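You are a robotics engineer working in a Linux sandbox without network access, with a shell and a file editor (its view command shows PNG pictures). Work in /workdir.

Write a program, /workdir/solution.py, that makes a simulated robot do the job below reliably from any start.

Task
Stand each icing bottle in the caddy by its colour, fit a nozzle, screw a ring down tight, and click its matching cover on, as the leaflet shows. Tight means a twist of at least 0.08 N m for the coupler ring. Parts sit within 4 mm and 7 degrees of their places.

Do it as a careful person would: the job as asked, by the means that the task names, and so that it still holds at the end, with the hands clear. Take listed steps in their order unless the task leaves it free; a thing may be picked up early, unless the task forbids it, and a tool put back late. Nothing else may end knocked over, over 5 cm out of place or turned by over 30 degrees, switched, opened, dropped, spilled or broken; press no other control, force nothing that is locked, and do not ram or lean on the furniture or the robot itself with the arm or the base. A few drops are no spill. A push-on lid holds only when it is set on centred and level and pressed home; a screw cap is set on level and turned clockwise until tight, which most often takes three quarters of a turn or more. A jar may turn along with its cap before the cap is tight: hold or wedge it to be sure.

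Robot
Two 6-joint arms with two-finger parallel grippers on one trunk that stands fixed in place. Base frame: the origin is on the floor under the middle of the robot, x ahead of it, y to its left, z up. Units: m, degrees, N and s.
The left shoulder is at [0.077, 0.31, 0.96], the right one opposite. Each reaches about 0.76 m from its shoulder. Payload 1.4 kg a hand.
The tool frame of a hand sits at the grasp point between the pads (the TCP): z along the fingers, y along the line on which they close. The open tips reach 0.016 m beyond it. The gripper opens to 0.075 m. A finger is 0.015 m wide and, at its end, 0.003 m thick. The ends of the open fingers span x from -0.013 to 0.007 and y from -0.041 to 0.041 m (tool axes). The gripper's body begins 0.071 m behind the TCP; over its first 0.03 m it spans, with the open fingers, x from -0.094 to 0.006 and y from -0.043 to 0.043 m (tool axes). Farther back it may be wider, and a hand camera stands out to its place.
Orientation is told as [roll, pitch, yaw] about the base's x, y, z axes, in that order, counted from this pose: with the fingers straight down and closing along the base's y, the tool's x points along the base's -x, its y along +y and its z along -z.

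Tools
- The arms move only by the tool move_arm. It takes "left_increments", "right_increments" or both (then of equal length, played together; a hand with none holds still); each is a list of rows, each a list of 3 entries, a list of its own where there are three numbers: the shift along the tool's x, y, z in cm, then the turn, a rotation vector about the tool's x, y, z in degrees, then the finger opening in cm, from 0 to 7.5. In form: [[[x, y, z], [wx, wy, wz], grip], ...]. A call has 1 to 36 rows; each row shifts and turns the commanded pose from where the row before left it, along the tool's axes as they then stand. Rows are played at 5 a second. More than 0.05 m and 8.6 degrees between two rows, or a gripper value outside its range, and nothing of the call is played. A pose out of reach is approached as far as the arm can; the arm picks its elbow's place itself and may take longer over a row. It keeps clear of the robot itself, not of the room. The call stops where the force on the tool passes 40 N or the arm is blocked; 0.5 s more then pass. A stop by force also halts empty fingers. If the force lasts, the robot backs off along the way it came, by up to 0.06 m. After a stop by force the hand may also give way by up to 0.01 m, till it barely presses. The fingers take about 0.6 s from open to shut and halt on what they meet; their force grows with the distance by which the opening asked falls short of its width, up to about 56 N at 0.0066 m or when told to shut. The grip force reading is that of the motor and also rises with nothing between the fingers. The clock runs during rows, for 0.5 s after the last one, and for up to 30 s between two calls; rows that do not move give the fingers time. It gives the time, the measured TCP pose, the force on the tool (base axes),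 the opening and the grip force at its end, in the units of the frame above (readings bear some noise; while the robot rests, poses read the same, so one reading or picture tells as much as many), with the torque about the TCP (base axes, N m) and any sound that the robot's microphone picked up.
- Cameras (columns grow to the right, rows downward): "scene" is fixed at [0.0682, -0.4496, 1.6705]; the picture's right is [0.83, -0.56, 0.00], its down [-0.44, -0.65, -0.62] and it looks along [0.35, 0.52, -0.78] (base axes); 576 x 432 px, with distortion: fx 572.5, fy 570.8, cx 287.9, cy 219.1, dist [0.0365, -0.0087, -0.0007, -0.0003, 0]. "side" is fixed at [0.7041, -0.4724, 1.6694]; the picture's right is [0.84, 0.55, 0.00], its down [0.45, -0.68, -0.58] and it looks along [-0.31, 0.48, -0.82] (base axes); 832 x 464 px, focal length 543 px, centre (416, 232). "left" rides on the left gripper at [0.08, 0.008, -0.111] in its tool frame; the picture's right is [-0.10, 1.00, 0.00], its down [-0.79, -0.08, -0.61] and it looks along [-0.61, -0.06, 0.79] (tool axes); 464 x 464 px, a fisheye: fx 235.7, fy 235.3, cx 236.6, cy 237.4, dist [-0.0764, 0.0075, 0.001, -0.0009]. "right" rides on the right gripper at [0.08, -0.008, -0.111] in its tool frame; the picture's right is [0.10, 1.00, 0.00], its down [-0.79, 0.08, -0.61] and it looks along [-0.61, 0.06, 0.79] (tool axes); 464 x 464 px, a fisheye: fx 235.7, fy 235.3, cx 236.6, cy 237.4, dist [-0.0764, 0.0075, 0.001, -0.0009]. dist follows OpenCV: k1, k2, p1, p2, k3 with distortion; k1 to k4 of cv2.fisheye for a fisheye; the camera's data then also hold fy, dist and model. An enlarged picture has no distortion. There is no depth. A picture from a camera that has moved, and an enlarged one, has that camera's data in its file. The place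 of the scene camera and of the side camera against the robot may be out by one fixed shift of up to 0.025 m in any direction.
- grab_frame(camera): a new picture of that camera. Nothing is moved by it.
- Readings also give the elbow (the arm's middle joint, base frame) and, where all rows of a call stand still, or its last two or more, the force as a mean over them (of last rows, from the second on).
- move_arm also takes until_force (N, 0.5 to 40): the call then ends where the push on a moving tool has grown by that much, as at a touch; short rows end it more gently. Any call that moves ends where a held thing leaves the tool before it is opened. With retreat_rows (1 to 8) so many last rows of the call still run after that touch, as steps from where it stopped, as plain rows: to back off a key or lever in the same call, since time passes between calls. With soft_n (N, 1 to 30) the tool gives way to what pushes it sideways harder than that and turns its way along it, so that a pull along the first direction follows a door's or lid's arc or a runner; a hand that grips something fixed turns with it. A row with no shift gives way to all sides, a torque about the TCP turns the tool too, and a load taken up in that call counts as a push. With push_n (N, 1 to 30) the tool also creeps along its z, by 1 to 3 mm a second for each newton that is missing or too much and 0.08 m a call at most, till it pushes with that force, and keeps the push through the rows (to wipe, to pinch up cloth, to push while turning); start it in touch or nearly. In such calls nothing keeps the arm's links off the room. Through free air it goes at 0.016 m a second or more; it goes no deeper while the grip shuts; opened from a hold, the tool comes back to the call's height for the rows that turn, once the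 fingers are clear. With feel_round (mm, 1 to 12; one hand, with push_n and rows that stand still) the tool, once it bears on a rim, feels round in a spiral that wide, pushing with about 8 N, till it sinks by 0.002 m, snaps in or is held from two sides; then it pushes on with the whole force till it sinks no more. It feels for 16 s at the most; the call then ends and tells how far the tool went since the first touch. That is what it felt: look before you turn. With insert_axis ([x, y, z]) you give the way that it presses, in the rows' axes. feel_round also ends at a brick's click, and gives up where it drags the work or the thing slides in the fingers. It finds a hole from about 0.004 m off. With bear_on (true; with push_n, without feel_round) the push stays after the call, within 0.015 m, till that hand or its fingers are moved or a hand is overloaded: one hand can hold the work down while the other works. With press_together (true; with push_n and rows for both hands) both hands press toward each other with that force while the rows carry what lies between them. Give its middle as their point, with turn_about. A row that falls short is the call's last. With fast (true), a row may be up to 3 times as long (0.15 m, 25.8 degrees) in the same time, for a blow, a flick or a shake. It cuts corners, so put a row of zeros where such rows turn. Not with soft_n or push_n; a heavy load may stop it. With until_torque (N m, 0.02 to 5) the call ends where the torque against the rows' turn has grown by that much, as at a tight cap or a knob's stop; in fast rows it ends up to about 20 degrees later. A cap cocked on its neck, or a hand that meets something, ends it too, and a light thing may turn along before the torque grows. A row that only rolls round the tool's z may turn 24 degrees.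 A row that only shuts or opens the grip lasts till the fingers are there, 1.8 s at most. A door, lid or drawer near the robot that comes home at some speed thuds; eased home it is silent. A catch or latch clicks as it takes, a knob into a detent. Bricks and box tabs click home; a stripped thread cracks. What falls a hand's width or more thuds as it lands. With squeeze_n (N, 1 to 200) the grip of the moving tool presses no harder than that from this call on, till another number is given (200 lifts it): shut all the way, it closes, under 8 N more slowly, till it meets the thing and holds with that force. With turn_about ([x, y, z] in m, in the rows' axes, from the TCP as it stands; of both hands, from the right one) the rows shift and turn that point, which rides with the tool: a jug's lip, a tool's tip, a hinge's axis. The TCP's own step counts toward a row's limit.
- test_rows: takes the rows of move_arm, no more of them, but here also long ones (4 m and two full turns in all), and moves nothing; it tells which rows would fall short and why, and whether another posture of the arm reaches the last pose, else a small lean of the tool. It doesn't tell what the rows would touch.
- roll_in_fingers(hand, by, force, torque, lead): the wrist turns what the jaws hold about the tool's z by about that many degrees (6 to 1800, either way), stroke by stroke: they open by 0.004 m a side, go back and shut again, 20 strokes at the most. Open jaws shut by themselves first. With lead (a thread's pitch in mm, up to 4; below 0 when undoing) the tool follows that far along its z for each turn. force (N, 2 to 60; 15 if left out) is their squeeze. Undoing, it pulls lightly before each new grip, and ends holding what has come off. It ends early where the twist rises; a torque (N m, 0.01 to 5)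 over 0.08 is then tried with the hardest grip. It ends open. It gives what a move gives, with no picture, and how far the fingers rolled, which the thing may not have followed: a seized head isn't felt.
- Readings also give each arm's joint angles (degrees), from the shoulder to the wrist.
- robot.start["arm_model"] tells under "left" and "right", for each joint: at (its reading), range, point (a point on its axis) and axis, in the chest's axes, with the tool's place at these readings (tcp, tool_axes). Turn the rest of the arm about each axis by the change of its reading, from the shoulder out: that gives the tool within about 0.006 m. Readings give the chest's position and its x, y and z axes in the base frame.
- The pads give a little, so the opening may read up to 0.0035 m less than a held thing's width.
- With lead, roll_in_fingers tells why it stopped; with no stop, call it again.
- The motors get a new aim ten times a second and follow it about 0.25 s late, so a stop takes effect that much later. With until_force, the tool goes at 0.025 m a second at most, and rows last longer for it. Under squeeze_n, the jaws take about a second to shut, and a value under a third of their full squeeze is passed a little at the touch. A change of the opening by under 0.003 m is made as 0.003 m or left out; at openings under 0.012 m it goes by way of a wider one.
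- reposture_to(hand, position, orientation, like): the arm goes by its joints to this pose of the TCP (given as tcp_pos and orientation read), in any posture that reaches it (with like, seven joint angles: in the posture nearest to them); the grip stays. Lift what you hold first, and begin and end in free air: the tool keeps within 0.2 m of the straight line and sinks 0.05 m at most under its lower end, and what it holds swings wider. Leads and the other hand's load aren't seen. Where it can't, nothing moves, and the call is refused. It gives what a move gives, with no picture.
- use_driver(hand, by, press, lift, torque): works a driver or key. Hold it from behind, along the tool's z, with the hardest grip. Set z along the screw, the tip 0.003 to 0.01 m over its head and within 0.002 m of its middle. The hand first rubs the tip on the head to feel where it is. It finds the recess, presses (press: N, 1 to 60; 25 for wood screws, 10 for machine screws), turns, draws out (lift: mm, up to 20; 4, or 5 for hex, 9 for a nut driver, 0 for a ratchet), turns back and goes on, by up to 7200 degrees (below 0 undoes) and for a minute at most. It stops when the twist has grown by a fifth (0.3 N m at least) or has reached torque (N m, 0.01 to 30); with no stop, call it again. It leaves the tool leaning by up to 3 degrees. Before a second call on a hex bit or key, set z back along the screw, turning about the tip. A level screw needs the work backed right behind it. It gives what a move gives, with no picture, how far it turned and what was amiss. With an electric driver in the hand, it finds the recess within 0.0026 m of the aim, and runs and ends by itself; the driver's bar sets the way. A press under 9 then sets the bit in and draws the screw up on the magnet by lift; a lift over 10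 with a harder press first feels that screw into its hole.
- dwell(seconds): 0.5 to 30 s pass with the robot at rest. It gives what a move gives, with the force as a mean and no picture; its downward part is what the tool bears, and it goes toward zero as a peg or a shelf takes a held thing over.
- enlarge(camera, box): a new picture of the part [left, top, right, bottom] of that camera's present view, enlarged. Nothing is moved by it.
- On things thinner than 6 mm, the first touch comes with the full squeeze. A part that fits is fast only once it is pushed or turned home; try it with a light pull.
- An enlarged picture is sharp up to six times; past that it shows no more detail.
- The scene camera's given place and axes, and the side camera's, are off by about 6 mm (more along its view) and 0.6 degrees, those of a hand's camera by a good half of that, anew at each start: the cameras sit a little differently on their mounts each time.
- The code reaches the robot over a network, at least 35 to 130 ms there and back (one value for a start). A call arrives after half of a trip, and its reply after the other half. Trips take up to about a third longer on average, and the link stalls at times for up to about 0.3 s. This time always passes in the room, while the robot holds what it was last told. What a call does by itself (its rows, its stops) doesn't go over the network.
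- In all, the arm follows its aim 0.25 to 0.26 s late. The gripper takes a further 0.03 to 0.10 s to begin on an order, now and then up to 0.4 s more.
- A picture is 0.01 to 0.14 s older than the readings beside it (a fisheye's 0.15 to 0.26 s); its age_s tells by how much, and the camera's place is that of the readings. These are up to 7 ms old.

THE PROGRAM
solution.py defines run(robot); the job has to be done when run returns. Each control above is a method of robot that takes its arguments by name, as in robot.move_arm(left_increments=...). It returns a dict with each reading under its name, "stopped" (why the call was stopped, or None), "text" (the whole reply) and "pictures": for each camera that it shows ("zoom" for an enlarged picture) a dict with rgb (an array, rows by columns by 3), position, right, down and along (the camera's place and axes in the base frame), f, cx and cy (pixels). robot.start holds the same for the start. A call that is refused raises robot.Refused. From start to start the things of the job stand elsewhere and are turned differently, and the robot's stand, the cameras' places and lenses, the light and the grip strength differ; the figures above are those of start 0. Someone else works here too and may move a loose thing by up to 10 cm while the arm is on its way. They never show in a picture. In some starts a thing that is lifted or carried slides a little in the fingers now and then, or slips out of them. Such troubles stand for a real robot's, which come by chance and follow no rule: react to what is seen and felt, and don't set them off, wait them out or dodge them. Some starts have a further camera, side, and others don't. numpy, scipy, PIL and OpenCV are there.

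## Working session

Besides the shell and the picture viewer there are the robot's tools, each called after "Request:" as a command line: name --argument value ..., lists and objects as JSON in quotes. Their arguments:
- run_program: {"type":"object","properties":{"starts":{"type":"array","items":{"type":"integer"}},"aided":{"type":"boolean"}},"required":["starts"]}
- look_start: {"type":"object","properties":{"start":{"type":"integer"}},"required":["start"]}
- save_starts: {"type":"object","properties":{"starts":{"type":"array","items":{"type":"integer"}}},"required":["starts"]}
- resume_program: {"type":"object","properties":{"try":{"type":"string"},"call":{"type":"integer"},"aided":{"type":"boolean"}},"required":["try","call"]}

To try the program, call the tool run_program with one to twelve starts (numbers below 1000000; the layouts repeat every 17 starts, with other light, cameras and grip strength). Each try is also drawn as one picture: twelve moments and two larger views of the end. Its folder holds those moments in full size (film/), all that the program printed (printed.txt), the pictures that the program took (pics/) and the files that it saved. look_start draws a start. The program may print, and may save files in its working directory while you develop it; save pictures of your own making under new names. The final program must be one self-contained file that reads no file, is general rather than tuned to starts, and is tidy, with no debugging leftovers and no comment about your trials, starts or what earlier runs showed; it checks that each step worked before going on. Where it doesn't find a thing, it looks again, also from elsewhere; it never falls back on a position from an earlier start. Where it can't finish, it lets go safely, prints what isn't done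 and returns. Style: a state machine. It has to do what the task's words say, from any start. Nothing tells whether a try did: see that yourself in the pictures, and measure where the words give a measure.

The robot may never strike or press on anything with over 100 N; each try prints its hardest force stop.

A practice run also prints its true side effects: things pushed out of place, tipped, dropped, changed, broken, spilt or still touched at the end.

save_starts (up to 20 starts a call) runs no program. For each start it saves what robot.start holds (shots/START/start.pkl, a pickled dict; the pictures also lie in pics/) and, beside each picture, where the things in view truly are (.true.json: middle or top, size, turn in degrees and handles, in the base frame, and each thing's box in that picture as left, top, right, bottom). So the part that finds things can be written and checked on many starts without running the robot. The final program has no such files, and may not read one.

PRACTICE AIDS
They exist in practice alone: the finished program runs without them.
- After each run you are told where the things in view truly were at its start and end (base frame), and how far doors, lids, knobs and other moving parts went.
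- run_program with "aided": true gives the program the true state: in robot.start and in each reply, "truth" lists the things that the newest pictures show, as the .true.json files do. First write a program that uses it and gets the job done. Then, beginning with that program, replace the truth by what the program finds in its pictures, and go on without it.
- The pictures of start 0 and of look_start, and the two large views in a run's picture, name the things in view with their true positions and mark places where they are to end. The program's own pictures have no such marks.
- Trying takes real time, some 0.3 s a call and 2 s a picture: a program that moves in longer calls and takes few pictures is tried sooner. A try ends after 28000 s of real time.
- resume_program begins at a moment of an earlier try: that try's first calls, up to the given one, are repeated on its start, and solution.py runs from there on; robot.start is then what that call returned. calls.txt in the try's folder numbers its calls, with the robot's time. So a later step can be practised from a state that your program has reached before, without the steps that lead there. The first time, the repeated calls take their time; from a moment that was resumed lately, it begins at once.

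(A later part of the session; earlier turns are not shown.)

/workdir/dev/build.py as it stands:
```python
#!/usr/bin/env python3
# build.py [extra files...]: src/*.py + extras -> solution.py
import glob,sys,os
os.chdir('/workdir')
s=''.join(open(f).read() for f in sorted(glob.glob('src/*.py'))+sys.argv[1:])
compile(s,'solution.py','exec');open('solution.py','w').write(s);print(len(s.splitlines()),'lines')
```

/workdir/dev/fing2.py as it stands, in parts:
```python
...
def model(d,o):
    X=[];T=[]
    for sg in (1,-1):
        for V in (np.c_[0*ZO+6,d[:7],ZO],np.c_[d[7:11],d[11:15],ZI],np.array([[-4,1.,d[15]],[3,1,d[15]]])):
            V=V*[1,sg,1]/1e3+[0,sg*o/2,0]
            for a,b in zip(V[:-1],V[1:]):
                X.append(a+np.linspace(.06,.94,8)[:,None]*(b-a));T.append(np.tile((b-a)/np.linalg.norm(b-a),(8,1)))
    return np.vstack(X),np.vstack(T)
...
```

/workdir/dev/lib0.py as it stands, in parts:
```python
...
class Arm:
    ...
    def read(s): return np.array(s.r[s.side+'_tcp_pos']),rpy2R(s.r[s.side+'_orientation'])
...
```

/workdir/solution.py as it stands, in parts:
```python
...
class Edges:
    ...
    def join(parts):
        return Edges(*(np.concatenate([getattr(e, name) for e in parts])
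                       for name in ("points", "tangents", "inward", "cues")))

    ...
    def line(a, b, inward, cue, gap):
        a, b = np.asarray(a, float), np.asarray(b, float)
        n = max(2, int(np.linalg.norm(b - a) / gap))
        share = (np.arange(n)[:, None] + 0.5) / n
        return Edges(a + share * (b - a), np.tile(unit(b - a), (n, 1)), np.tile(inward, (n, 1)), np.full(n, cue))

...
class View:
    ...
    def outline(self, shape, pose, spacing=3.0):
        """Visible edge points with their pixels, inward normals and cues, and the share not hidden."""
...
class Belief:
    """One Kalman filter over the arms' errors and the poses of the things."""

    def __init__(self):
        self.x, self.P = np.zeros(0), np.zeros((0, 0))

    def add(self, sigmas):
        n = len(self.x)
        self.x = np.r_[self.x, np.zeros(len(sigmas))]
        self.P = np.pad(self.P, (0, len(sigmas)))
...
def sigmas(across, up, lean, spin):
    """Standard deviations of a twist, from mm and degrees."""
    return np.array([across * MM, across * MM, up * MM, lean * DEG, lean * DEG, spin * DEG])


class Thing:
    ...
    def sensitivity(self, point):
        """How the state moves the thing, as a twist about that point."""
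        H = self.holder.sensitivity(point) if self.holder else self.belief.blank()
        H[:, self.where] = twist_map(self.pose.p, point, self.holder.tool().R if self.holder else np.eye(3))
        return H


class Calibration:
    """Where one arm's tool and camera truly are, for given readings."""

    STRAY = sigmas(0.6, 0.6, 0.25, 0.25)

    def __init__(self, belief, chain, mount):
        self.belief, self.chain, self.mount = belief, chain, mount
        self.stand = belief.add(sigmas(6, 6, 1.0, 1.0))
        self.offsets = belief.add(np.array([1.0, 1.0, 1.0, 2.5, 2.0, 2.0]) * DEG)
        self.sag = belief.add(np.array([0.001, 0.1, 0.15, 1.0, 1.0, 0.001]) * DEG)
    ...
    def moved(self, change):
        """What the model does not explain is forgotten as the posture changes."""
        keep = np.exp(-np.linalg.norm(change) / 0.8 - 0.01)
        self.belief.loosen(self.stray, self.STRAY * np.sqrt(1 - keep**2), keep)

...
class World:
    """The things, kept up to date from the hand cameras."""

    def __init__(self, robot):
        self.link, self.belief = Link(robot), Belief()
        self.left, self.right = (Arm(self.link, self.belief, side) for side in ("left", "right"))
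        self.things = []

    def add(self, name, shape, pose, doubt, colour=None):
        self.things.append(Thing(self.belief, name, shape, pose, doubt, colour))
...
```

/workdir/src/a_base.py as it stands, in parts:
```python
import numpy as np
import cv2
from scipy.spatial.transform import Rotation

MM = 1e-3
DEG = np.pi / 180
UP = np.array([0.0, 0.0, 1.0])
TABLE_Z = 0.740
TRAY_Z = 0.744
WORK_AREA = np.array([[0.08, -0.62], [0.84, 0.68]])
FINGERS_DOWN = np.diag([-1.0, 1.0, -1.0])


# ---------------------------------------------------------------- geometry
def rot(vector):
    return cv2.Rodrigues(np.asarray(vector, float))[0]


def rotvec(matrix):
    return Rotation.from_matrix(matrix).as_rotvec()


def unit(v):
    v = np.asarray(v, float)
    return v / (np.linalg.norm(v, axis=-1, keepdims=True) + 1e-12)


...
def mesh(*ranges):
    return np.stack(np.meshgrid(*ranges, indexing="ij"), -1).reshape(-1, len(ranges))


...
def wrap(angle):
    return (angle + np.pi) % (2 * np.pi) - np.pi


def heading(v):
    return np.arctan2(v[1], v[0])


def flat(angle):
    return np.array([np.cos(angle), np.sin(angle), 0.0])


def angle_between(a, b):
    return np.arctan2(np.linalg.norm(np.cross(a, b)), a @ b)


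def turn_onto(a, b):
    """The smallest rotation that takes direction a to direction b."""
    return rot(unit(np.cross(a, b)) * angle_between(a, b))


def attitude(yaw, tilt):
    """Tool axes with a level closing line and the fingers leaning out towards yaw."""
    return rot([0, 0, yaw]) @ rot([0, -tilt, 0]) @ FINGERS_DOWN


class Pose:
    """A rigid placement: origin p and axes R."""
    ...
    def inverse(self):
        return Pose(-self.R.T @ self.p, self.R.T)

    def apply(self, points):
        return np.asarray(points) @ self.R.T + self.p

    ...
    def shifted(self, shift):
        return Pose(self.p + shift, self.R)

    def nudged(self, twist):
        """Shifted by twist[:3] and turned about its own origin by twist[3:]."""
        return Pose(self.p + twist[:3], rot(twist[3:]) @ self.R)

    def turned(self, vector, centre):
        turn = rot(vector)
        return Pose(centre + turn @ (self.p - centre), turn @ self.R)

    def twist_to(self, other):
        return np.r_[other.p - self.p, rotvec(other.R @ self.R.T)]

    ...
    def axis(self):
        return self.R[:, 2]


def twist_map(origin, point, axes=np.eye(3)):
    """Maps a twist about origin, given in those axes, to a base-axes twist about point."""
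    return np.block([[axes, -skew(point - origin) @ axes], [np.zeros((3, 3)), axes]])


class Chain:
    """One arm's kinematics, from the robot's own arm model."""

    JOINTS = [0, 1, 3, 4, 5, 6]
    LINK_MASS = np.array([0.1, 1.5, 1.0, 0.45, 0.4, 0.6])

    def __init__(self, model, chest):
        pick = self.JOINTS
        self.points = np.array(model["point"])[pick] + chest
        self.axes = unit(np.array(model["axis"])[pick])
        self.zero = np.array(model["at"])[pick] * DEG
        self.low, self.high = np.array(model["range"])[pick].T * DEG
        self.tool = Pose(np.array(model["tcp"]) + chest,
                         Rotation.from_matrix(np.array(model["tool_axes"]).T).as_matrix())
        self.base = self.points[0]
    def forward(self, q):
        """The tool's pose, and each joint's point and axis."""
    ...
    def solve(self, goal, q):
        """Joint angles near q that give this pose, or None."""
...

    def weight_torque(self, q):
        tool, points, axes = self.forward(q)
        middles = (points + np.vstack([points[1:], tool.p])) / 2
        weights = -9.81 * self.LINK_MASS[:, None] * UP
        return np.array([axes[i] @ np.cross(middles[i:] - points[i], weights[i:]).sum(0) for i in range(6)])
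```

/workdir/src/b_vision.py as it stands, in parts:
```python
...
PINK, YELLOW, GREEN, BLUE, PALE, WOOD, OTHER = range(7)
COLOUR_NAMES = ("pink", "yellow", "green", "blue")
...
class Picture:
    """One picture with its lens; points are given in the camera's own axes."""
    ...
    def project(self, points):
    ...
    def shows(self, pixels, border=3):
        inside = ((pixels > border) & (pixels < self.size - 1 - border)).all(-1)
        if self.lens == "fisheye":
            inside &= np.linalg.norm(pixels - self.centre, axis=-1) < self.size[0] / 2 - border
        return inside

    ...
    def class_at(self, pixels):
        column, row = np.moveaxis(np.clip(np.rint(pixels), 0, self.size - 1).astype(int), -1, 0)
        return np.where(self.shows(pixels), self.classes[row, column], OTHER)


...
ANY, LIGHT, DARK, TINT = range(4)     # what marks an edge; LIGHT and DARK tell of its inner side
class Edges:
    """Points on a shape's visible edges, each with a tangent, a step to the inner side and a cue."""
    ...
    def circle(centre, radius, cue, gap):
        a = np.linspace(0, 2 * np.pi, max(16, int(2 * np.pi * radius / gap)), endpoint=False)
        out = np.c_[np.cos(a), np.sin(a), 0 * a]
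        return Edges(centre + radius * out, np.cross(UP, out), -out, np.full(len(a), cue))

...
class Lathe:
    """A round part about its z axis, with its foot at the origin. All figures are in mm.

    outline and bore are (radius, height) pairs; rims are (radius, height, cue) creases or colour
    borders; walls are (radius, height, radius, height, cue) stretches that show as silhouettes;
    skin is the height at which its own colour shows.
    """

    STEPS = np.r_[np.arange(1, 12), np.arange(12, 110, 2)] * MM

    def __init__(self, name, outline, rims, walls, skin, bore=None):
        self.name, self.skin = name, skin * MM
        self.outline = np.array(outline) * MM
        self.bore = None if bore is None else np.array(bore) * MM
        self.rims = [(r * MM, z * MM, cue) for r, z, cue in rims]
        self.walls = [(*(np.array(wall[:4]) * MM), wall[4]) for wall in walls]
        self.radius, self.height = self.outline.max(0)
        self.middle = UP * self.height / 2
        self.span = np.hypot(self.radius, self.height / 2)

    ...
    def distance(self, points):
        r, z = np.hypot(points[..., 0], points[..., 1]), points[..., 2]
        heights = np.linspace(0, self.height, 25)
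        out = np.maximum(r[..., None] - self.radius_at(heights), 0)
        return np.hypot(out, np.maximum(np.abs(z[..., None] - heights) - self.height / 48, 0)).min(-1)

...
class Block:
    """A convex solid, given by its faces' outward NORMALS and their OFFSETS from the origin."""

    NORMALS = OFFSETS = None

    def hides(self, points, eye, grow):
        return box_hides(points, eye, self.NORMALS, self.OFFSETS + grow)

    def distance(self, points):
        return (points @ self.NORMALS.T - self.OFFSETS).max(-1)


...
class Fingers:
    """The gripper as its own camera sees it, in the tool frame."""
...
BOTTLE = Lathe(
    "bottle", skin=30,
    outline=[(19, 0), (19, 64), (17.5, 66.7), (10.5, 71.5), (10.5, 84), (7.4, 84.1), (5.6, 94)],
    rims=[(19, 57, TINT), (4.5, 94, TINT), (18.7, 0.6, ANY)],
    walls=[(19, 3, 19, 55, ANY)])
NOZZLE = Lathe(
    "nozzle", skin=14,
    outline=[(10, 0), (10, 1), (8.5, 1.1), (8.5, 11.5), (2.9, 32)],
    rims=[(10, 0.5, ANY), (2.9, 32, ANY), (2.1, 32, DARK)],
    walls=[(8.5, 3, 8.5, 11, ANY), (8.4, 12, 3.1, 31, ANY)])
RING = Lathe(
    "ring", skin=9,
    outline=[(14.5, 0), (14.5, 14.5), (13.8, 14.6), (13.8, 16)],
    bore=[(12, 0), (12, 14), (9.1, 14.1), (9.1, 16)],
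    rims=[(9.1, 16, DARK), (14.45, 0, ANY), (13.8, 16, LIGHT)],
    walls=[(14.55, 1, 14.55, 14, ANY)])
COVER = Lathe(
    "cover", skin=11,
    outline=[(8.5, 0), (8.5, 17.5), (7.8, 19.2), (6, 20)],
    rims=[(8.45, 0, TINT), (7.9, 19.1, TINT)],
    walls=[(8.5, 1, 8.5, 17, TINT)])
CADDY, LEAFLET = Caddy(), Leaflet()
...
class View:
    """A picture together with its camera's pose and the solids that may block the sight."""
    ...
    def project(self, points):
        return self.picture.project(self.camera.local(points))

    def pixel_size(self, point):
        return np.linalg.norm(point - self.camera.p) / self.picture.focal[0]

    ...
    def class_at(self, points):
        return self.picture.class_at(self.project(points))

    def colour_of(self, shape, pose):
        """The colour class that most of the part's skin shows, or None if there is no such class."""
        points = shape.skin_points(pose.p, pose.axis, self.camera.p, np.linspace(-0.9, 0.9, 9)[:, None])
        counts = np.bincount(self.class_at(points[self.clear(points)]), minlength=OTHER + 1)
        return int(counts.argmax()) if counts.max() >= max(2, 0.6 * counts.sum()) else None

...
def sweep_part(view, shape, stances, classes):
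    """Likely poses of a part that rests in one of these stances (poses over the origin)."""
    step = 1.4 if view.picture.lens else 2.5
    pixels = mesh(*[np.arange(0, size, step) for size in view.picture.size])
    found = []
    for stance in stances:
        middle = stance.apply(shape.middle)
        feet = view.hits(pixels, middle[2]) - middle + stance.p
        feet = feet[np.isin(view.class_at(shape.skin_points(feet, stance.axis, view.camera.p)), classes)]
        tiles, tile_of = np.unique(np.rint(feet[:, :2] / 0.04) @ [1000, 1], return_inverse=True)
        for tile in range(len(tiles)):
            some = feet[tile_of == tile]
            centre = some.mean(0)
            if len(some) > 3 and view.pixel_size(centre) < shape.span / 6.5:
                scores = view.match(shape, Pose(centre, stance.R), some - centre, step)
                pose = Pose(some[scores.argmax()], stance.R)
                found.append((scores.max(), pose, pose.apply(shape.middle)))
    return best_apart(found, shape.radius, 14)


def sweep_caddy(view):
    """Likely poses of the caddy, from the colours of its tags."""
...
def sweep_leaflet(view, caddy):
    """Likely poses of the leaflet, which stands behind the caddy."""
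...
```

```bash
cd /workdir; cp -r src src_old_ctx1 2>/dev/null; python3 - <<'E'
import re
p='src/b_vision.py';s=open(p).read()
s=s.replace('''    rims=[(10, 0.5, ANY), (2.9, 32, ANY), (2.1, 32, DARK)],
    walls=[(8.5, 3, 8.5, 11, ANY), (8.4, 12, 3.1, 31, ANY)])''','''    rims=[(10, 1, ANY), (8.55, 1.2, DARK), (2.9, 32, LIGHT), (2.1, 32, DARK)],
    walls=[(7.7, 14.4, 3.1, 31, ANY)])''')
open(p,'w').write(s)
p='src/a_base.py';s=open(p).read()
s=s.replace('''FINGERS_DOWN = np.diag([-1.0, 1.0, -1.0])
''','''FINGERS_DOWN = np.diag([-1.0, 1.0, -1.0])
PINCH = np.array([-1, 0, 12]) * MM      # where the pads meet a part, in the tool frame
''')
s=s.replace('''def twist_map(''','''def hand_at(pinch, axes):
    return Pose(pinch - axes @ PINCH, axes)


def twist_map(''')
s=s.replace('''    LINK_MASS = np.array([0.1, 1.5, 1.0, 0.45, 0.4, 0.6])
''','''    LINK_MASS = np.array([0.1, 1.5, 1.0, 0.45, 0.4, 0.6])
    STIFFNESS = np.array([200.0, 200.0, 200.0, 40.0, 40.0, 40.0])
''')
s=s.replace('''    def weight_torque(self, q):''','''    def jacobian(self, q, point):
        _, points, axes = self.forward(q)
        return np.vstack([np.cross(axes, point - points).T, axes.T])

    def weight_torque(self, q):''')
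open(p,'w').write(s)
E
cat > src/c_filter.py <<'E'


# ---------------------------------------------------------------- what is known of the arms and things

def sigmas(across, up, lean, spin):
    """Standard deviations of a twist, from mm and degrees."""
    return np.array([across * MM, across * MM, up * MM, lean * DEG, lean * DEG, spin * DEG])


class Belief:
    """One Kalman filter over the arms' errors and the poses of the things."""

    def __init__(self):
        self.x, self.P = np.zeros(0), np.zeros((0, 0))

    def add(self, doubt):
        where = slice(len(self.x), len(self.x) + len(doubt))
        self.x, self.P = np.pad(self.x, (0, len(doubt))), np.pad(self.P, (0, len(doubt)))
        self.loosen(where, np.diag(doubt))
        return where

    def loosen(self, where, root, keep=1.0):
        """Keeps that share of what is known of these states and adds the covariance root @ root.T."""
        self.x[where] *= keep
        self.P[where, :] *= keep
        self.P[:, where] *= keep
        self.P[where, where] += root @ root.T

    def blank(self):
        return np.zeros((6, len(self.x)))

    def update(self, H, fit, floor):
        gain = self.P @ H.T @ np.linalg.inv(np.eye(6) + fit.info @ (H @ self.P @ H.T + floor))
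        self.x += gain @ fit.evidence
        self.P -= gain @ fit.info @ H @ self.P
        self.P = (self.P + self.P.T) / 2


class Thing:
    """A thing with an estimated pose, relative to its holder (an arm or another thing) if it has one."""

    def __init__(self, belief, shape, colour=None):
        self.belief, self.shape, self.colour = belief, shape, colour
        self.where = belief.add(np.zeros(6))
        self.anchor = self.holder = self.last_place = None
        self.fast = False

    def __str__(self):
        return self.shape.name if self.colour is None else f"{COLOUR_NAMES[self.colour]} {self.shape.name}"

    @property
    def known(self):
        return self.anchor is not None and (not isinstance(self.holder, Thing) or self.holder.known)

    @property
    def in_hand(self):
        return self.holder is not None and not isinstance(self.holder, Thing)

    @property
    def own(self):
        return self.anchor.nudged(self.belief.x[self.where])

    @property
    def pose(self):
        return self.holder.pose @ self.own if self.holder else self.own

    @property
    def middle(self):
        return self.pose.apply(self.shape.middle)

    def root(self, doubt):
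        """A square root of the covariance for that doubt; a thing in the hand pivots about the pinch."""
        return twist_map(PINCH if self.in_hand else self.anchor.p, self.anchor.p) * doubt

    def put(self, own, doubt, holder=None):
        self.anchor, self.holder = own, holder
        self.belief.loosen(self.where, self.root(doubt), keep=0.0)

    def loosen(self, doubt):
        self.belief.loosen(self.where, self.root(doubt))

    def lose(self):
        self.last_place = self.pose.p
        self.anchor = self.holder = None
        self.fast = False

    def sensitivity(self, point):
        """How the state moves the thing, as a twist about that point."""
        H = self.holder.sensitivity(point) if self.holder else self.belief.blank()
        H[:, self.where] = twist_map(self.pose.p, point, self.holder.pose.R if self.holder else np.eye(3))
        return H


class Calibration:
    """Where one arm's tool and camera truly are, for given readings."""

    STRAY = sigmas(0.6, 0.6, 0.25, 0.25)

    def __init__(self, belief, chain, mount):
        self.belief, self.chain, self.mount = belief, chain, mount
        self.stand = belief.add(sigmas(6, 6, 1.0, 1.0))
        self.offsets = belief.add(np.array([1.0, 1.0, 1.0, 2.5, 2.0, 2.0]) * DEG)
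        self.sag = belief.add(np.array([0.001, 0.1, 0.15, 1.0, 1.0, 0.001]) * DEG)
        self.seat = belief.add(sigmas(2.8, 2.8, 0.35, 0.35))
        self.stray = belief.add(self.STRAY)

    def moved(self, change):
        """What the model does not explain is forgotten as the posture changes."""
        keep = np.exp(-np.linalg.norm(change) / 0.8 - 0.01)
        self.belief.loosen(self.stray, np.diag(self.STRAY) * np.sqrt(1 - keep**2), keep)

    def bend(self, q):
        return self.belief.x[self.offsets] + self.belief.x[self.sag] * self.chain.weight_torque(q)

    def true(self, read, q):
        x, chain = self.belief.x, self.chain
        tool = chain.forward(q + self.bend(q))[0] @ chain.forward(q)[0].inverse() @ read
        return tool.turned(x[self.stand][3:], chain.base).shifted(x[self.stand][:3]).nudged(x[self.stray])

    def posture(self, goal, q):
        """The joint readings, near q, at which the tool is truly at the goal; None if there are none."""
        x = self.belief.x
        plain = goal.nudged(-x[self.stray]).shifted(-x[self.stand][:3]).turned(-x[self.stand][3:], self.chain.base)
        bent = self.chain.solve(plain, q)
        return None if bent is None else bent - self.bend(bent - x[self.offsets])

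    def camera(self, tool):
        return tool @ self.mount.nudged(self.belief.x[self.seat])

    def sensitivity(self, tool, q, point):
        H, J = self.belief.blank(), self.chain.jacobian(q, point)
        H[:, self.stand] = twist_map(self.chain.base, point)
        H[:, self.offsets] = J
        H[:, self.sag] = J * self.chain.weight_torque(q)
        H[:, self.stray] = twist_map(tool.p, point)
        return H
E
cat > src/d_arm.py <<'E'


# ---------------------------------------------------------------- one arm

class Trouble(Exception):
    """A step did not work; the state machine decides what to do about it."""


class Link:
    """The robot, its latest readings and what it has heard."""

    def __init__(self, robot):
        self.robot, self.state = robot, robot.start
        self.arms, self.heard = [], ""

    def call(self, control, **arguments):
        try:
            reply = getattr(self.robot, control)(**arguments)
        except self.robot.Refused as refusal:
            raise Trouble(f"{control} was refused: {refusal}")
        self.heard += str(reply.get("heard", ""))
        if "left_tcp_pos" in reply:
            self.state = reply
            for arm in self.arms:
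                arm.refresh()
        return reply


class Arm:
    """Moves one hand to true poses and looks through its camera.

    Rows are steps of a commanded pose that cannot be read, so the arm keeps its own reckoning of it. In free
    air that reckoning is drawn towards the reading, which also makes up for what the soft joints leave over.
    """

    CATCH_UP = 0.65

    def __init__(self, link, belief, side):
        self.link, self.side = link, side
        start = link.state
        self.chain = Chain(start["arm_model"][side], np.array(start["chest position"]))
        self.lens = Picture(start["pictures"][side])
        self.q = self.joints()
        self.command = self.read = self.reading()
        self.grip = min(self.opening, 0.075)
        self.model = Calibration(belief, self.chain, self.read.inverse() @ self.lens.given)
        link.arms.append(self)

    def value(self, name):
        return np.array(self.link.state[f"{self.side}_{name}"], float)

    def joints(self):
        return self.value("joint angles")[Chain.JOINTS] * DEG

    def reading(self):
        turn = Rotation.from_euler("xyz", self.value("orientation"), degrees=True).as_matrix()
        return Pose(self.value("tcp_pos"), turn @ FINGERS_DOWN)

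    def refresh(self):
        self.model.moved(self.joints() - self.q)
        self.q, self.read = self.joints(), self.reading()

    @property
    def opening(self):
        return float(self.value("opening"))

    @property
    def pose(self):
        return self.model.true(self.read, self.q)

    @property
    def camera(self):
        return self.model.camera(self.pose)

    def sensitivity(self, point):
        return self.model.sensitivity(self.pose, self.q, point)

    def camera_sensitivity(self, point):
        H = self.sensitivity(point)
        H[:, self.model.seat] = twist_map(self.camera.p, point, self.pose.R)
        return H

    def bearing(self, point):
        return heading(point - self.chain.base)

    def range(self, point):
        return np.linalg.norm((point - self.chain.base)[:2])

    def posture(self, goal):
        seed = np.r_[self.q[0] + wrap(self.bearing(goal.p) - self.bearing(self.read.p)) / self.chain.axes[0, 2],
                     np.array([30, 90, 50, 90, 0]) * DEG]
        return self.model.posture(goal, seed)

    def margin(self, goal):
        """How far that pose is within reach, as an angle; the camera has to stay off the arm's own post."""
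        lens = goal.apply(self.model.mount.p)
        outward = (lens - self.chain.base) @ flat(self.bearing(goal.p))
        if outward < (0.16 if lens[2] < 0.89 else 0.085) or self.range(goal.p) > 0.72:
            return -1.0
        return self.chain.margin(self.posture(goal))

    def readings_for(self, goals):
        """The readings at which the tool is truly at these poses."""
        postures = [self.posture(goal) for goal in [self.pose, *goals]]
        if any(q is None for q in postures):
            raise Trouble(f"a pose is out of the {self.side} arm's reach")
        now, *others = (self.chain.forward(q)[0] for q in postures)
        return [other @ now.inverse() @ self.read for other in others]

    def rows(self, path, step, turn):
        """Rows that take the commanded pose along a path."""
        rows, here = [], self.command
        for goal in path:
            twist = here.twist_to(goal)
            count = int(max(np.linalg.norm(twist[:3]) / step, np.linalg.norm(twist[3:]) / turn)) + 1
            for _ in range(count):
                rows.append([(here.R.T @ twist[:3] / count * 100).tolist(),
                             (here.R.T @ twist[3:] / count / DEG).tolist(), self.grip * 100])
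                here = here.nudged(twist / count)
        return rows

    def play(self, path, step=0.035, turn=8 * DEG, rest=0, **options):
        """Takes the commanded pose along a path. Returns why that was cut short, or None."""
        rows = self.rows(path, step, turn) + [[[0, 0, 0], [0, 0, 0], self.grip * 100]] * rest
        for first in range(0, len(rows), 36):
            reply = self.link.call("move_arm", **{f"{self.side}_increments": rows[first:first + 36]}, **options)
            if reply["stopped"] or "out of reach" in reply["text"]:
                self.command = self.read
                return reply["stopped"] or "out of reach"
        self.command = path[-1] if path else self.command
        return None

    @property
    def blocked(self):
        """Whether something holds the hand up."""
        return (self.read.p - self.command.p)[2] > 2.2 * MM and self.value("force")[2] > 5.0

    def go(self, *goals, **pace):
        """Moves through true poses. Returns False if something holds the hand up at the end."""
        stop = self.play(self.readings_for(goals), **pace)
        if stop:
            raise Trouble(f"the {self.side} arm stopped: {stop}")
        if self.blocked:
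            return False
        self.command = self.command.nudged(self.CATCH_UP * self.command.twist_to(self.read))
        return True

    def pressing(self, read, point, force):
        """The command at which the soft joints, standing at that reading, press down on the point."""
        q = self.chain.solve(read, self.q)
        if q is None:
            raise Trouble(f"a pose is out of the {self.side} arm's reach")
        J = self.chain.jacobian(q, read.p)
        load = np.r_[-force * UP, np.cross(point - read.p, -force * UP)]
        return read.nudged(J @ (J.T @ load / self.chain.STIFFNESS))

    def set_grip(self, opening, **options):
        self.grip = opening
        self.play([], rest=2, **options)

    def photograph(self, point=None, radius=None):
        """A whole picture, or an enlarged one of a ball round that point."""
        if point is None:
            data = self.link.call("grab_frame", camera=self.side)["pictures"][self.side]
        else:
            local = self.camera.local(point)
            half = np.clip(radius / np.linalg.norm(local) * self.lens.focal[0], 36, 110)
            middle = np.clip(self.lens.project(local), half, self.lens.size - half)
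            box = [int(v) for v in np.r_[middle - half, middle + half]]
            data = self.link.call("enlarge", camera=self.side, box=box)["pictures"]["zoom"]
        picture = Picture(data)
        self.read = picture.given @ self.model.mount.inverse()
        return picture
E
cat > src/e_world.py <<'E'


# ---------------------------------------------------------------- the things on the table

class Part:
    """How one kind of part is handled, in mm and N.

    seat: its foot's height on what carries it; entry: how far above that it first meets it; pinch: the height
    at which it is held; width: its width there.
    """

    def __init__(self, seat, entry, pinch, width, squeeze, colours):
        self.seat, self.entry, self.pinch, self.width = np.array([seat, entry, pinch, width]) * MM
        self.squeeze, self.colours = squeeze, colours
        self.opening = self.width + 15 * MM


PARTS = {BOTTLE: Part(seat=8, entry=20, pinch=50, width=38, squeeze=15, colours=range(4)),
         NOZZLE: Part(seat=84, entry=10, pinch=7, width=17, squeeze=8, colours=range(OTHER + 1)),
         RING: Part(seat=80, entry=36, pinch=8.5, width=29, squeeze=15, colours=[PALE]),
         COVER: Part(seat=105, entry=11, pinch=11.5, width=17, squeeze=25, colours=range(4))}
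SEEN, HIDDEN, MISSING = "seen", "hidden", "missing"


class World:
    """The things, kept up to date from the hand cameras."""

    CELL = 0.01
    IN_HAND = np.array([0.7 * MM, 0.3 * MM, 0.7 * MM, 0.8 * DEG, 1.2 * DEG, 0.8 * DEG])
    SLIDE = np.array([4 * MM, 0.3 * MM, 4 * MM, 2 * DEG, 8 * DEG, 2 * DEG])

    def __init__(self, robot):
        self.link, self.belief = Link(robot), Belief()
        self.arms = self.left, self.right = [Arm(self.link, self.belief, side) for side in ("left", "right")]
        self.caddy, self.leaflet = Thing(self.belief, CADDY), Thing(self.belief, LEAFLET)
        self.parts = [Thing(self.belief, shape, k if shape in (BOTTLE, COVER) else None)
                      for shape in PARTS for k in range(4)]
        self.things = [self.caddy, self.leaflet] + self.parts
        xs, ys = (np.arange(low, high, self.CELL) for low, high in WORK_AREA.T)
        self.cells = mesh(xs, ys, [TABLE_Z]).reshape(len(xs), len(ys), 3)
        self.wood = np.zeros(self.cells.shape[:2], bool)

    def known(self):
        return [thing for thing in self.things if thing.known]

    def unfound(self):
        return [thing for thing in self.things if thing.anchor is None]

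    def view(self, arm, picture, skip=None):
        blockers = [(Fingers(arm.opening), arm.pose)]
        blockers += [(thing.shape, thing.pose) for thing in self.known() if thing is not skip]
        return View(picture, arm.camera, blockers)

    # ---- following known things

    @staticmethod
    def floor(view, shape, centre):
        """What even a perfect fit leaves in doubt."""
        sight, pixel = centre - view.camera.p, view.pixel_size(centre)
        floor = np.diag(np.repeat([0.04 * MM + 0.15 * pixel, 0.1 * DEG + 0.2 * pixel / shape.span], 3) ** 2)
        floor[:3, :3] += np.outer(sight, sight) * (0.002 + 0.2 * pixel / shape.span) ** 2
        return floor

    def slack(self, thing):
        """How far the thing may have been nudged without having gone elsewhere."""
        if thing.in_hand:
            return self.SLIDE
        if thing.holder:
            return sigmas(2, 1.5, 3, 0)
        return sigmas(6, 0.5, 0.2, 0 if thing.shape in PARTS else 3)

    def see(self, arm, picture, thing):
        """Fits the thing to the picture and learns from it. Tells if it is SEEN, HIDDEN or MISSING."""
        shape, pose, centre = thing.shape, thing.pose, thing.middle
        view = self.view(arm, picture, thing)
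        if view.pixel_size(centre) > shape.finest:
            return HIDDEN
        H = thing.sensitivity(centre) - arm.camera_sensitivity(centre)
        floor = self.floor(view, shape, centre)
        spread = H @ self.belief.P @ H.T + floor
        fit = view.fit(shape, pose, spread)
        if fit is None or fit.share < 0.2:
            return HIDDEN
        if fit.quality < 0.88:
            slack = H[:, thing.where] @ thing.root(self.slack(thing))
            loose = view.fit(shape, pose, spread + slack @ slack.T)
            if loose and loose.quality > max(shape.least + 0.05, fit.quality + 0.12):
                thing.loosen(self.slack(thing))
                fit = loose
        if fit.quality < shape.least or not self.colour_fits(view, thing, fit.pose):
            return MISSING if fit.share > 0.55 else HIDDEN
        self.belief.update(H, fit, floor)
        return SEEN

    @staticmethod
    def colour_fits(view, thing, pose):
        return thing.colour is None or view.colour_of(thing.shape, pose) in (None, thing.colour)

    def see_fingers(self, arm, picture):
        view, fingers, tool = View(picture, arm.camera), Fingers(arm.opening), arm.pose
        H = arm.sensitivity(tool.p) - arm.camera_sensitivity(tool.p)
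        floor = self.floor(view, fingers, tool.p)
        fit = view.fit(fingers, tool, H @ self.belief.P @ H.T + floor)
        if fit and fit.quality > 0.6:
            self.belief.update(H, fit, floor)

    def see_all(self, arm, picture):
        """Follows every known thing that the picture shows; returns those that are not where they were."""
        camera = arm.camera
        things = [t for t in self.known() if picture.shows(picture.project(camera.local(t.middle)), -30)]
        return [thing for thing in things if self.see(arm, picture, thing) == MISSING]

    # ---- finding things

    def take_in(self, arm, picture):
        """Learns all that the picture shows: known things, things not yet found and the bare table."""
        if picture.lens and arm.opening > 0.05:
            self.see_fingers(arm, picture)
        missing = self.see_all(arm, picture)
        if picture.lens:
            self.find_furniture(arm, picture)
        if self.caddy.known:
            for shape in (BOTTLE, RING, COVER, NOZZLE):
                self.find_parts(arm, picture, shape)
            view = self.view(arm, picture)
            near = np.linalg.norm(self.cells - view.camera.p, axis=-1) < 0.6
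            self.wood |= near & (view.class_at(self.cells) == WOOD)
        return missing

    def trial_fits(self, arm, view, shape, poses, doubt):
        """Fits at these poses, the best first; the camera's own doubt counts too."""
        fits = []
        for pose in poses:
            centre = pose.apply(shape.middle)
            H = arm.camera_sensitivity(centre)
            fits.append(view.fit(shape, pose, H @ self.belief.P @ H.T + np.diag(doubt**2)))
        return sorted((fit for fit in fits if fit and fit.share > 0.5), key=lambda fit: -fit.quality)

    def adopt(self, arm, picture, thing, pose, doubt):
        """Takes the thing to be where the picture shows it, standing level at that pose's height."""
        thing.put(pose, doubt)
        if self.see(arm, picture, thing) != SEEN:
            thing.anchor = None

    @staticmethod
    def grounded(view, shape, pose, height):
        """The level pose at that height which looks the same from the camera."""
        centre, eye = pose.apply(shape.middle), view.camera.p
        centre = eye + (centre - eye) * (height + shape.middle[2] - eye[2]) / (centre - eye)[2]
        return Pose(centre - shape.middle, rot(heading(pose.R[:, 0]) * UP))

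    def find_furniture(self, arm, picture):
        for thing in (self.caddy, self.leaflet):
            if not thing.known and (thing is self.caddy or self.caddy.known):
                view, shape = self.view(arm, picture), thing.shape
                poses = sweep_caddy(view) if shape is CADDY else sweep_leaflet(view, self.caddy.pose)
                for fit in self.trial_fits(arm, view, shape, poses, sigmas(4, 1, 0.5, 3))[:1]:
                    if fit.quality > shape.least + 0.1:
                        pose = self.grounded(view, shape, fit.pose, TABLE_Z)
                        self.adopt(arm, picture, thing, pose, sigmas(25, 0.3, 0.1, 5))

    def find_parts(self, arm, picture, shape):
        wanted = [thing for thing in self.unfound() if thing.shape is shape]
        if not wanted or (picture.lens and shape is not BOTTLE):
            return
        view = self.view(arm, picture)
        poses = sweep_part(view, shape, [Pose(UP * (TABLE_Z + TRAY_Z) / 2)], PARTS[shape].colours)
        for fit in self.trial_fits(arm, view, shape, poses, sigmas(2, 2, 0.5, 0)):
            colour = view.colour_of(shape, fit.pose)
            takers = [thing for thing in wanted if thing.anchor is None and thing.colour in (None, colour)]
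            pose = self.grounded(view, shape, fit.pose, self.ground_under(view, shape, fit.pose))
            if takers and fit.quality > shape.least + 0.05 and self.room_for(shape, pose):
                self.adopt(arm, picture, takers[0], pose, sigmas(12, 1.0, 0.3, 0))

    @staticmethod
    def ground_under(view, shape, pose):
        """The height of the table or of the tray, by the colour round the part's foot."""
        around = Edges.circle(pose.p, shape.radius + 5 * MM, ANY, 4 * MM).points
        return TABLE_Z if (view.class_at(around) == WOOD).mean() > 0.35 else TRAY_Z

    def room_for(self, shape, pose):
        middle = pose.apply(shape.middle)[None]
        return all(t.shape.distance(t.pose.local(middle))[0] > shape.radius - 4 * MM for t in self.known())

    def small_parts_hint(self, arm, picture):
        """Where a whole picture seems to show rings, or None."""
        view = self.view(arm, picture)
        poses = sweep_part(view, RING, [Pose(UP * TRAY_Z)], [PALE])
        fits = self.trial_fits(arm, view, RING, poses, sigmas(2, 2, 0.5, 0))
        feet = [fit.pose.p for fit in fits if fit.quality > RING.least]
        return np.median(feet[:4], 0) if feet else None

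    def free_spots(self):
        """Places on the bare table, away from its edges and from all things."""
        inland = cv2.distanceTransform(np.pad(self.wood, 1).astype(np.uint8), cv2.DIST_L2, 5)[1:-1, 1:-1]
        spots = self.cells[::2, ::2][inland[::2, ::2] * self.CELL > 0.045]
        for thing in self.known():
            if not thing.in_hand:
                spots = spots[thing.shape.distance(thing.pose.local(spots)) > 0.05]
        return spots
E
python3 - <<'E'
p='/workdir/src/b_vision.py';s=open(p).read()
s=s.replace('''    skin is the height at which its own colour shows.
''','''    skin is the height at which its own colour shows; finest is the largest pixel at which it can be told;
    least is the share of its edge points that a picture has to bear out.
''')
s=s.replace('''    def __init__(self, name, outline, rims, walls, skin, bore=None):
        self.name, self.skin = name, skin * MM
''','''    def __init__(self, name, outline, rims, walls, skin, finest, least, bore=None):
        self.name, self.skin, self.finest, self.least = name, skin * MM, finest * MM, least
''')
s=s.replace('"bottle", skin=30,','"bottle", skin=30, finest=2.4, least=0.6,').replace('"nozzle", skin=14,','"nozzle", skin=14, finest=0.9, least=0.42,').replace('"ring", skin=9,','"ring", skin=9, finest=1.0, least=0.6,').replace('"cover", skin=11,','"cover", skin=11, finest=1.0, least=0.55,')
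s=s.replace('''    NORMALS = OFFSETS = None
''','''    NORMALS = OFFSETS = None
    finest, least = 3 * MM, 0.55
''')
s=s.replace("view.pixel_size(centre) < shape.span / 6.5","view.pixel_size(centre) < max(shape.finest, 1.8 * MM)")
open(p,'w').write(s)
E
```

```text
(no output)
```

```bash
cd /workdir; python3 - <<'E'
p='/workdir/src/e_world.py';s=open(p).read()
a=s.index('    def see_all(');b=s.index('    def trial_fits(')
s=s[:a]+'''    def see_all(self, arm, picture):
        """Follows every known thing that the picture shows, and tells how each fared."""
        camera = arm.camera
        things = [t for t in self.known() if picture.shows(picture.project(camera.local(t.middle)), -60)]
        return {thing: self.see(arm, picture, thing) for thing in sorted(things, key=lambda t: not t.in_hand)}

    # ---- finding things

    def take_in(self, arm, picture):
        """Learns all that the picture shows: known things, moved or new ones, and the bare table."""
        if picture.lens and not any(part.holder is arm for part in self.parts):
            self.see_fingers(arm, picture)
        outcomes = self.see_all(arm, picture)
        for thing, outcome in outcomes.items():
            if outcome == MISSING and not thing.holder and thing is not self.leaflet:
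                thing.lose()
        if picture.lens:
            self.find_furniture(arm, picture)
        if self.caddy.known:
            for shape in (BOTTLE, RING, COVER, NOZZLE):
                self.find_parts(arm, picture, shape)
            view = self.view(arm, picture)
            near = np.linalg.norm(self.cells - view.camera.p, axis=-1) < 0.6
            self.wood |= near & (view.class_at(self.cells) == WOOD)
        return outcomes

'''+s[b:]
open(p,'w').write(s)
p='/workdir/src/d_arm.py';s=open(p).read()
a=s.index('    def pressing(');b=s.index('    def set_grip(')
s=s[:a]+'''    def pressing(self, read, force):
        """The command at which the soft joints, standing at that reading, press straight down at the pinch."""
        q = self.chain.solve(read, self.q)
        if q is None:
            raise Trouble(f"a pose is out of the {self.side} arm's reach")
        J = self.chain.jacobian(q, read.p)
        load = np.r_[-force * UP, np.cross(read.R @ PINCH, -force * UP)]
        return read.nudged(J @ (J.T @ load / self.chain.STIFFNESS))

'''+s[b:]
open(p,'w').write(s)
E
cat > src/f_plan.py <<'E'


# ---------------------------------------------------------------- choosing arms, grasps and routes

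TRAVEL_Z = 0.912


def hand_points(opening):
    """Points over the hand in the tool frame, and the room that each needs."""
    half, balls = opening / MM / 2, []
    for z in np.arange(16, -57, -6):
        thick = np.interp(z, [-56, -30, -10, 0, 16], [26, 15.7, 7.5, 5.7, 3])
        back = min(-7, -8 - 0.92 * (12 - z))
        for x, y in ((6, 0), (6, thick), (back, 2), ((6 + back) / 2, 1 + thick / 2)):
            balls += [(x, half + y, z, 0), (x, -half - y, z, 0)]
    balls += [(x, y, z, 10) for x, y, z in mesh(np.linspace(-85, -3, 6), np.linspace(-34, 34, 5), [-76, -95])]
    balls += [(80, 0, -111, 24), (55, 0, -118, 16), (30, 0, -125, 16)]
    balls += [(-44, 0, -131, 45), (-83, 8, -166, 45), (-46, -9, -240, 45)]
    balls = np.array(balls) * MM
    return balls[:, :3], balls[:, 3] + 1.5 * MM + 0.035 * np.linalg.norm(balls[:, :3] - PINCH, axis=1)


def hold_for(shape, tilt):
    """The pose, in the tool frame, of an upright part that is held with the hand tilted."""
    height = max(PARTS[shape].pinch, (2.5 + 4 * np.cos(tilt) + 7 * abs(np.sin(tilt))) * MM)
    return hand_at(UP * height, attitude(0, tilt)).inverse()


def squared(hold):
    """The same hold, with the round part spun so that its y lies along the closing line."""
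    x = unit(np.cross([0, 1, 0], hold.axis))
    return Pose(hold.p, np.c_[x, np.cross(hold.axis, x), hold.axis])


class Site:
    """Where a part's foot is to be taken from or set down, and how far it rises straight from there."""

    def __init__(self, shape, foot, rise):
        self.shape, self.foot, self.rise = shape, foot, rise

    def tool(self, hold, yaw):
        return Pose(self.foot.p, turn_onto(UP, self.foot.axis) @ rot(yaw * UP)) @ squared(hold).inverse()

    def standoff(self, hold, yaw):
        """The hand drawn back along its fingers till they are clear of the part."""
        back = self.shape.height - PARTS[self.shape].pinch + 16 * MM
        return self.tool(hold, yaw) @ Pose([0, 0, -back])


class Grasp:
    def __init__(self, arm, hold, yaw, score):
        self.arm, self.hold, self.yaw, self.score = arm, hold, yaw, score


class Planner:
    """Rates hand poses against the arms' reach and the things as they stand now."""

    TILTS = np.array([16, 8, 24, 0, 31, 37, 42, -9]) * DEG
    SWINGS = np.array([0, 15, -15, 30, -30, 45, -45, 60, -60, 80, -80]) * DEG
    LEAST_MARGIN = 3.5 * DEG

    def __init__(self, world):
        self.world, self.rated = world, {}
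        self.solids = [(thing.shape, thing.pose) for thing in world.known() if not thing.in_hand]

    def clearance(self, tool, hand, site=None):
        """The least spare room round the hand. Parts stacked at the site may be touched."""
        points, room = tool.apply(hand[0]), hand[1]
        least = (points[:, 2] - room - TRAY_Z - 5 * MM)[room > 3 * MM].min()
        for shape, pose in self.solids:
            local = pose.local(points)
            near = np.linalg.norm(local - shape.middle, axis=1) < shape.span + room + 0.015
            if shape in PARTS and site and np.linalg.norm((pose.p - site.foot.p)[:2]) < 0.012:
                continue
            near |= shape is LEAFLET
            if near.any():
                least = min(least, (shape.distance(local[near]) - room[near]).min())
        return least

    def rate(self, arm, site, poses, hand):
        """A score of up to 2 for these poses, or None if one of them won't do."""
        margin = room = 1.0
        for pose in poses:
            margin = min(margin, arm.margin(pose))
            if margin < self.LEAST_MARGIN:
                return None
        for pose in poses + [poses[0].nudged(poses[0].twist_to(poses[-1]) / 2)]:
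            room = min(room, self.clearance(pose, hand, site))
            if room < 0:
                return None
        return min(margin / (14 * DEG), 1) + min(room / (6 * MM), 1)

    def rate_yaw(self, arm, site, hold, yaw):
        tool = site.tool(hold, yaw)
        return self.rate(arm, site, [tool, tool.shifted(site.rise * UP), site.standoff(hold, yaw)],
                         hand_points(PARTS[site.shape].opening))

    def grasp(self, arm, site, hold):
        """The best way to have the part at the site with that hold, or None."""
        best = None
        if arm.range(site.foot.p) < 0.72:
            for swing in self.SWINGS:
                cost = 0.5 * abs(swing)
                if best and best.score > 2 - cost:
                    break
                yaw = arm.bearing(site.foot.p) + swing
                score = self.rate_yaw(arm, site, hold, yaw)
                if score is not None and (best is None or score - cost > best.score):
                    best = Grasp(arm, hold, yaw, score - cost)
        return best

    def grasps(self, site):
        """The best grasp at the site for each arm and tilt that has one."""
        if site not in self.rated:
            found = {(arm, tilt): self.grasp(arm, site, hold_for(site.shape, tilt))
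                     for arm in self.world.arms for tilt in self.TILTS}
            self.rated[site] = {key: grasp for key, grasp in found.items() if grasp}
        return self.rated[site]

    def direct(self, source, target):
        """The grasp at the source that also serves best at the target, with its score for both; or None."""
        options = []
        for (arm, tilt), there in self.grasps(target).items():
            here = self.grasps(source).get((arm, tilt))
            if here:
                score = min(here.score, there.score) + 0.1 * (here.score + there.score) - 0.7 * abs(tilt - 15 * DEG)
                options.append(Grasp(arm, here.hold, here.yaw, score))
        return max(options, key=lambda grasp: grasp.score, default=None)

    def relay(self, source, target):
        """A grasp at the source, and a free spot from which the part can be taken anew for the target."""
        firsts, seconds = (sorted(self.grasps(site).values(), key=lambda g: -g.score) for site in (source, target))
        spots = self.world.free_spots()
        options = []
        for first in firsts[:4]:
            for second in seconds[:4]:
                misfit = sum(self.range_misfit(grasp, spots) for grasp in (first, second))
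                misfit += 0.1 * np.linalg.norm(spots - source.foot.p, axis=1)
                for spot in spots[np.argsort(misfit)[:12:3]]:
                    site = Site(source.shape, Pose(spot), 0.02)
                    legs = [self.grasp(grasp.arm, site, grasp.hold) for grasp in (first, second)]
                    if all(legs):
                        options.append((min(grasp.score for grasp in legs + [first, second]), first, site))
                        break
            if options and max(option[0] for option in options) > 1.3:
                break
        return max(options, key=lambda option: option[0], default=(0, None, None))[1:]

    @staticmethod
    def range_misfit(grasp, spots):
        """How far the spots lie from the range that suits the grasp's tilt."""
        tilt = np.arctan2(-grasp.hold.axis[0], -grasp.hold.axis[2])
        ranges = np.linalg.norm((spots - grasp.arm.chain.base)[:, :2], axis=1)
        return np.maximum(np.abs(ranges - 0.33 - 0.22 * tilt) - 0.05, 0)

    def resting_place(self, arm, part):
        """A free spot at which the arm can stand the part that it holds, or None."""
        spots = self.world.free_spots()
        misfit = self.range_misfit(Grasp(arm, part.own, 0, 0), spots)
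        for spot in spots[np.argsort(misfit + 0.1 * np.linalg.norm(spots - part.pose.p, axis=1))[:60:3]]:
            site = Site(part.shape, Pose(spot), 0.02)
            if self.grasp(arm, site, part.own):
                return site
        return None

    def stroke(self, site):
        """The grasp, at its stroke's middle, that turns a ring farthest at a time, and half that stroke."""
        step, options = 7.5 * DEG, []
        hand = hand_points(PARTS[RING].opening)
        for (arm, tilt), grasp in self.grasps(site).items():
            ends = []
            for way in (step, -step):
                yaw = grasp.yaw
                while abs(yaw + way - grasp.yaw) < 62 * DEG and self.rate(
                        arm, site, [site.tool(grasp.hold, yaw + way)], hand):
                    yaw += way
                ends.append(yaw)
            score = min(ends[0] - ends[1], 100 * DEG) + 0.3 * grasp.score - 0.8 * abs(tilt - 10 * DEG)
            options.append((score, grasp, *ends))
        return max(options, key=lambda option: option[0], default=(0, None, 0, 0))[1:]

    # ---- routes

    @staticmethod
    def within_reach(arm, pose):
        """The pose, tilted about the pinch as little as it takes to be in reach; or None."""
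        pinch = pose.apply(PINCH)
        outwards = np.cross(flat(arm.bearing(pinch)), UP)
        for tilt in (0, 5, -5, 10, -10, 16, -16, 22, -22, 30, -30, 38):
            tilted = pose.turned(tilt * DEG * outwards, pinch)
            if arm.margin(tilted) > 2.5 * DEG:
                return tilted
        return None

    @staticmethod
    def arc(arm, start, goal, pull):
        """Poses that swing the hand round the arm's post from start to goal, drawn in by pull on the way."""
        (a, b), base = (pose.apply(PINCH) for pose in (start, goal)), arm.chain.base
        sweep = wrap(arm.bearing(b) - arm.bearing(a))
        twist = rotvec(rot(-sweep * UP) @ goal.R @ start.R.T)
        count = int(max(np.linalg.norm(b - a) / 0.06, np.linalg.norm(twist) / (16 * DEG))) + 1
        poses = []
        for share in np.arange(1, count + 1) / count:
            radius = arm.range(a) + share * (arm.range(b) - arm.range(a)) - pull * np.sin(np.pi * share)
            pinch = base * [1, 1, 0] + radius * flat(arm.bearing(a) + share * sweep)
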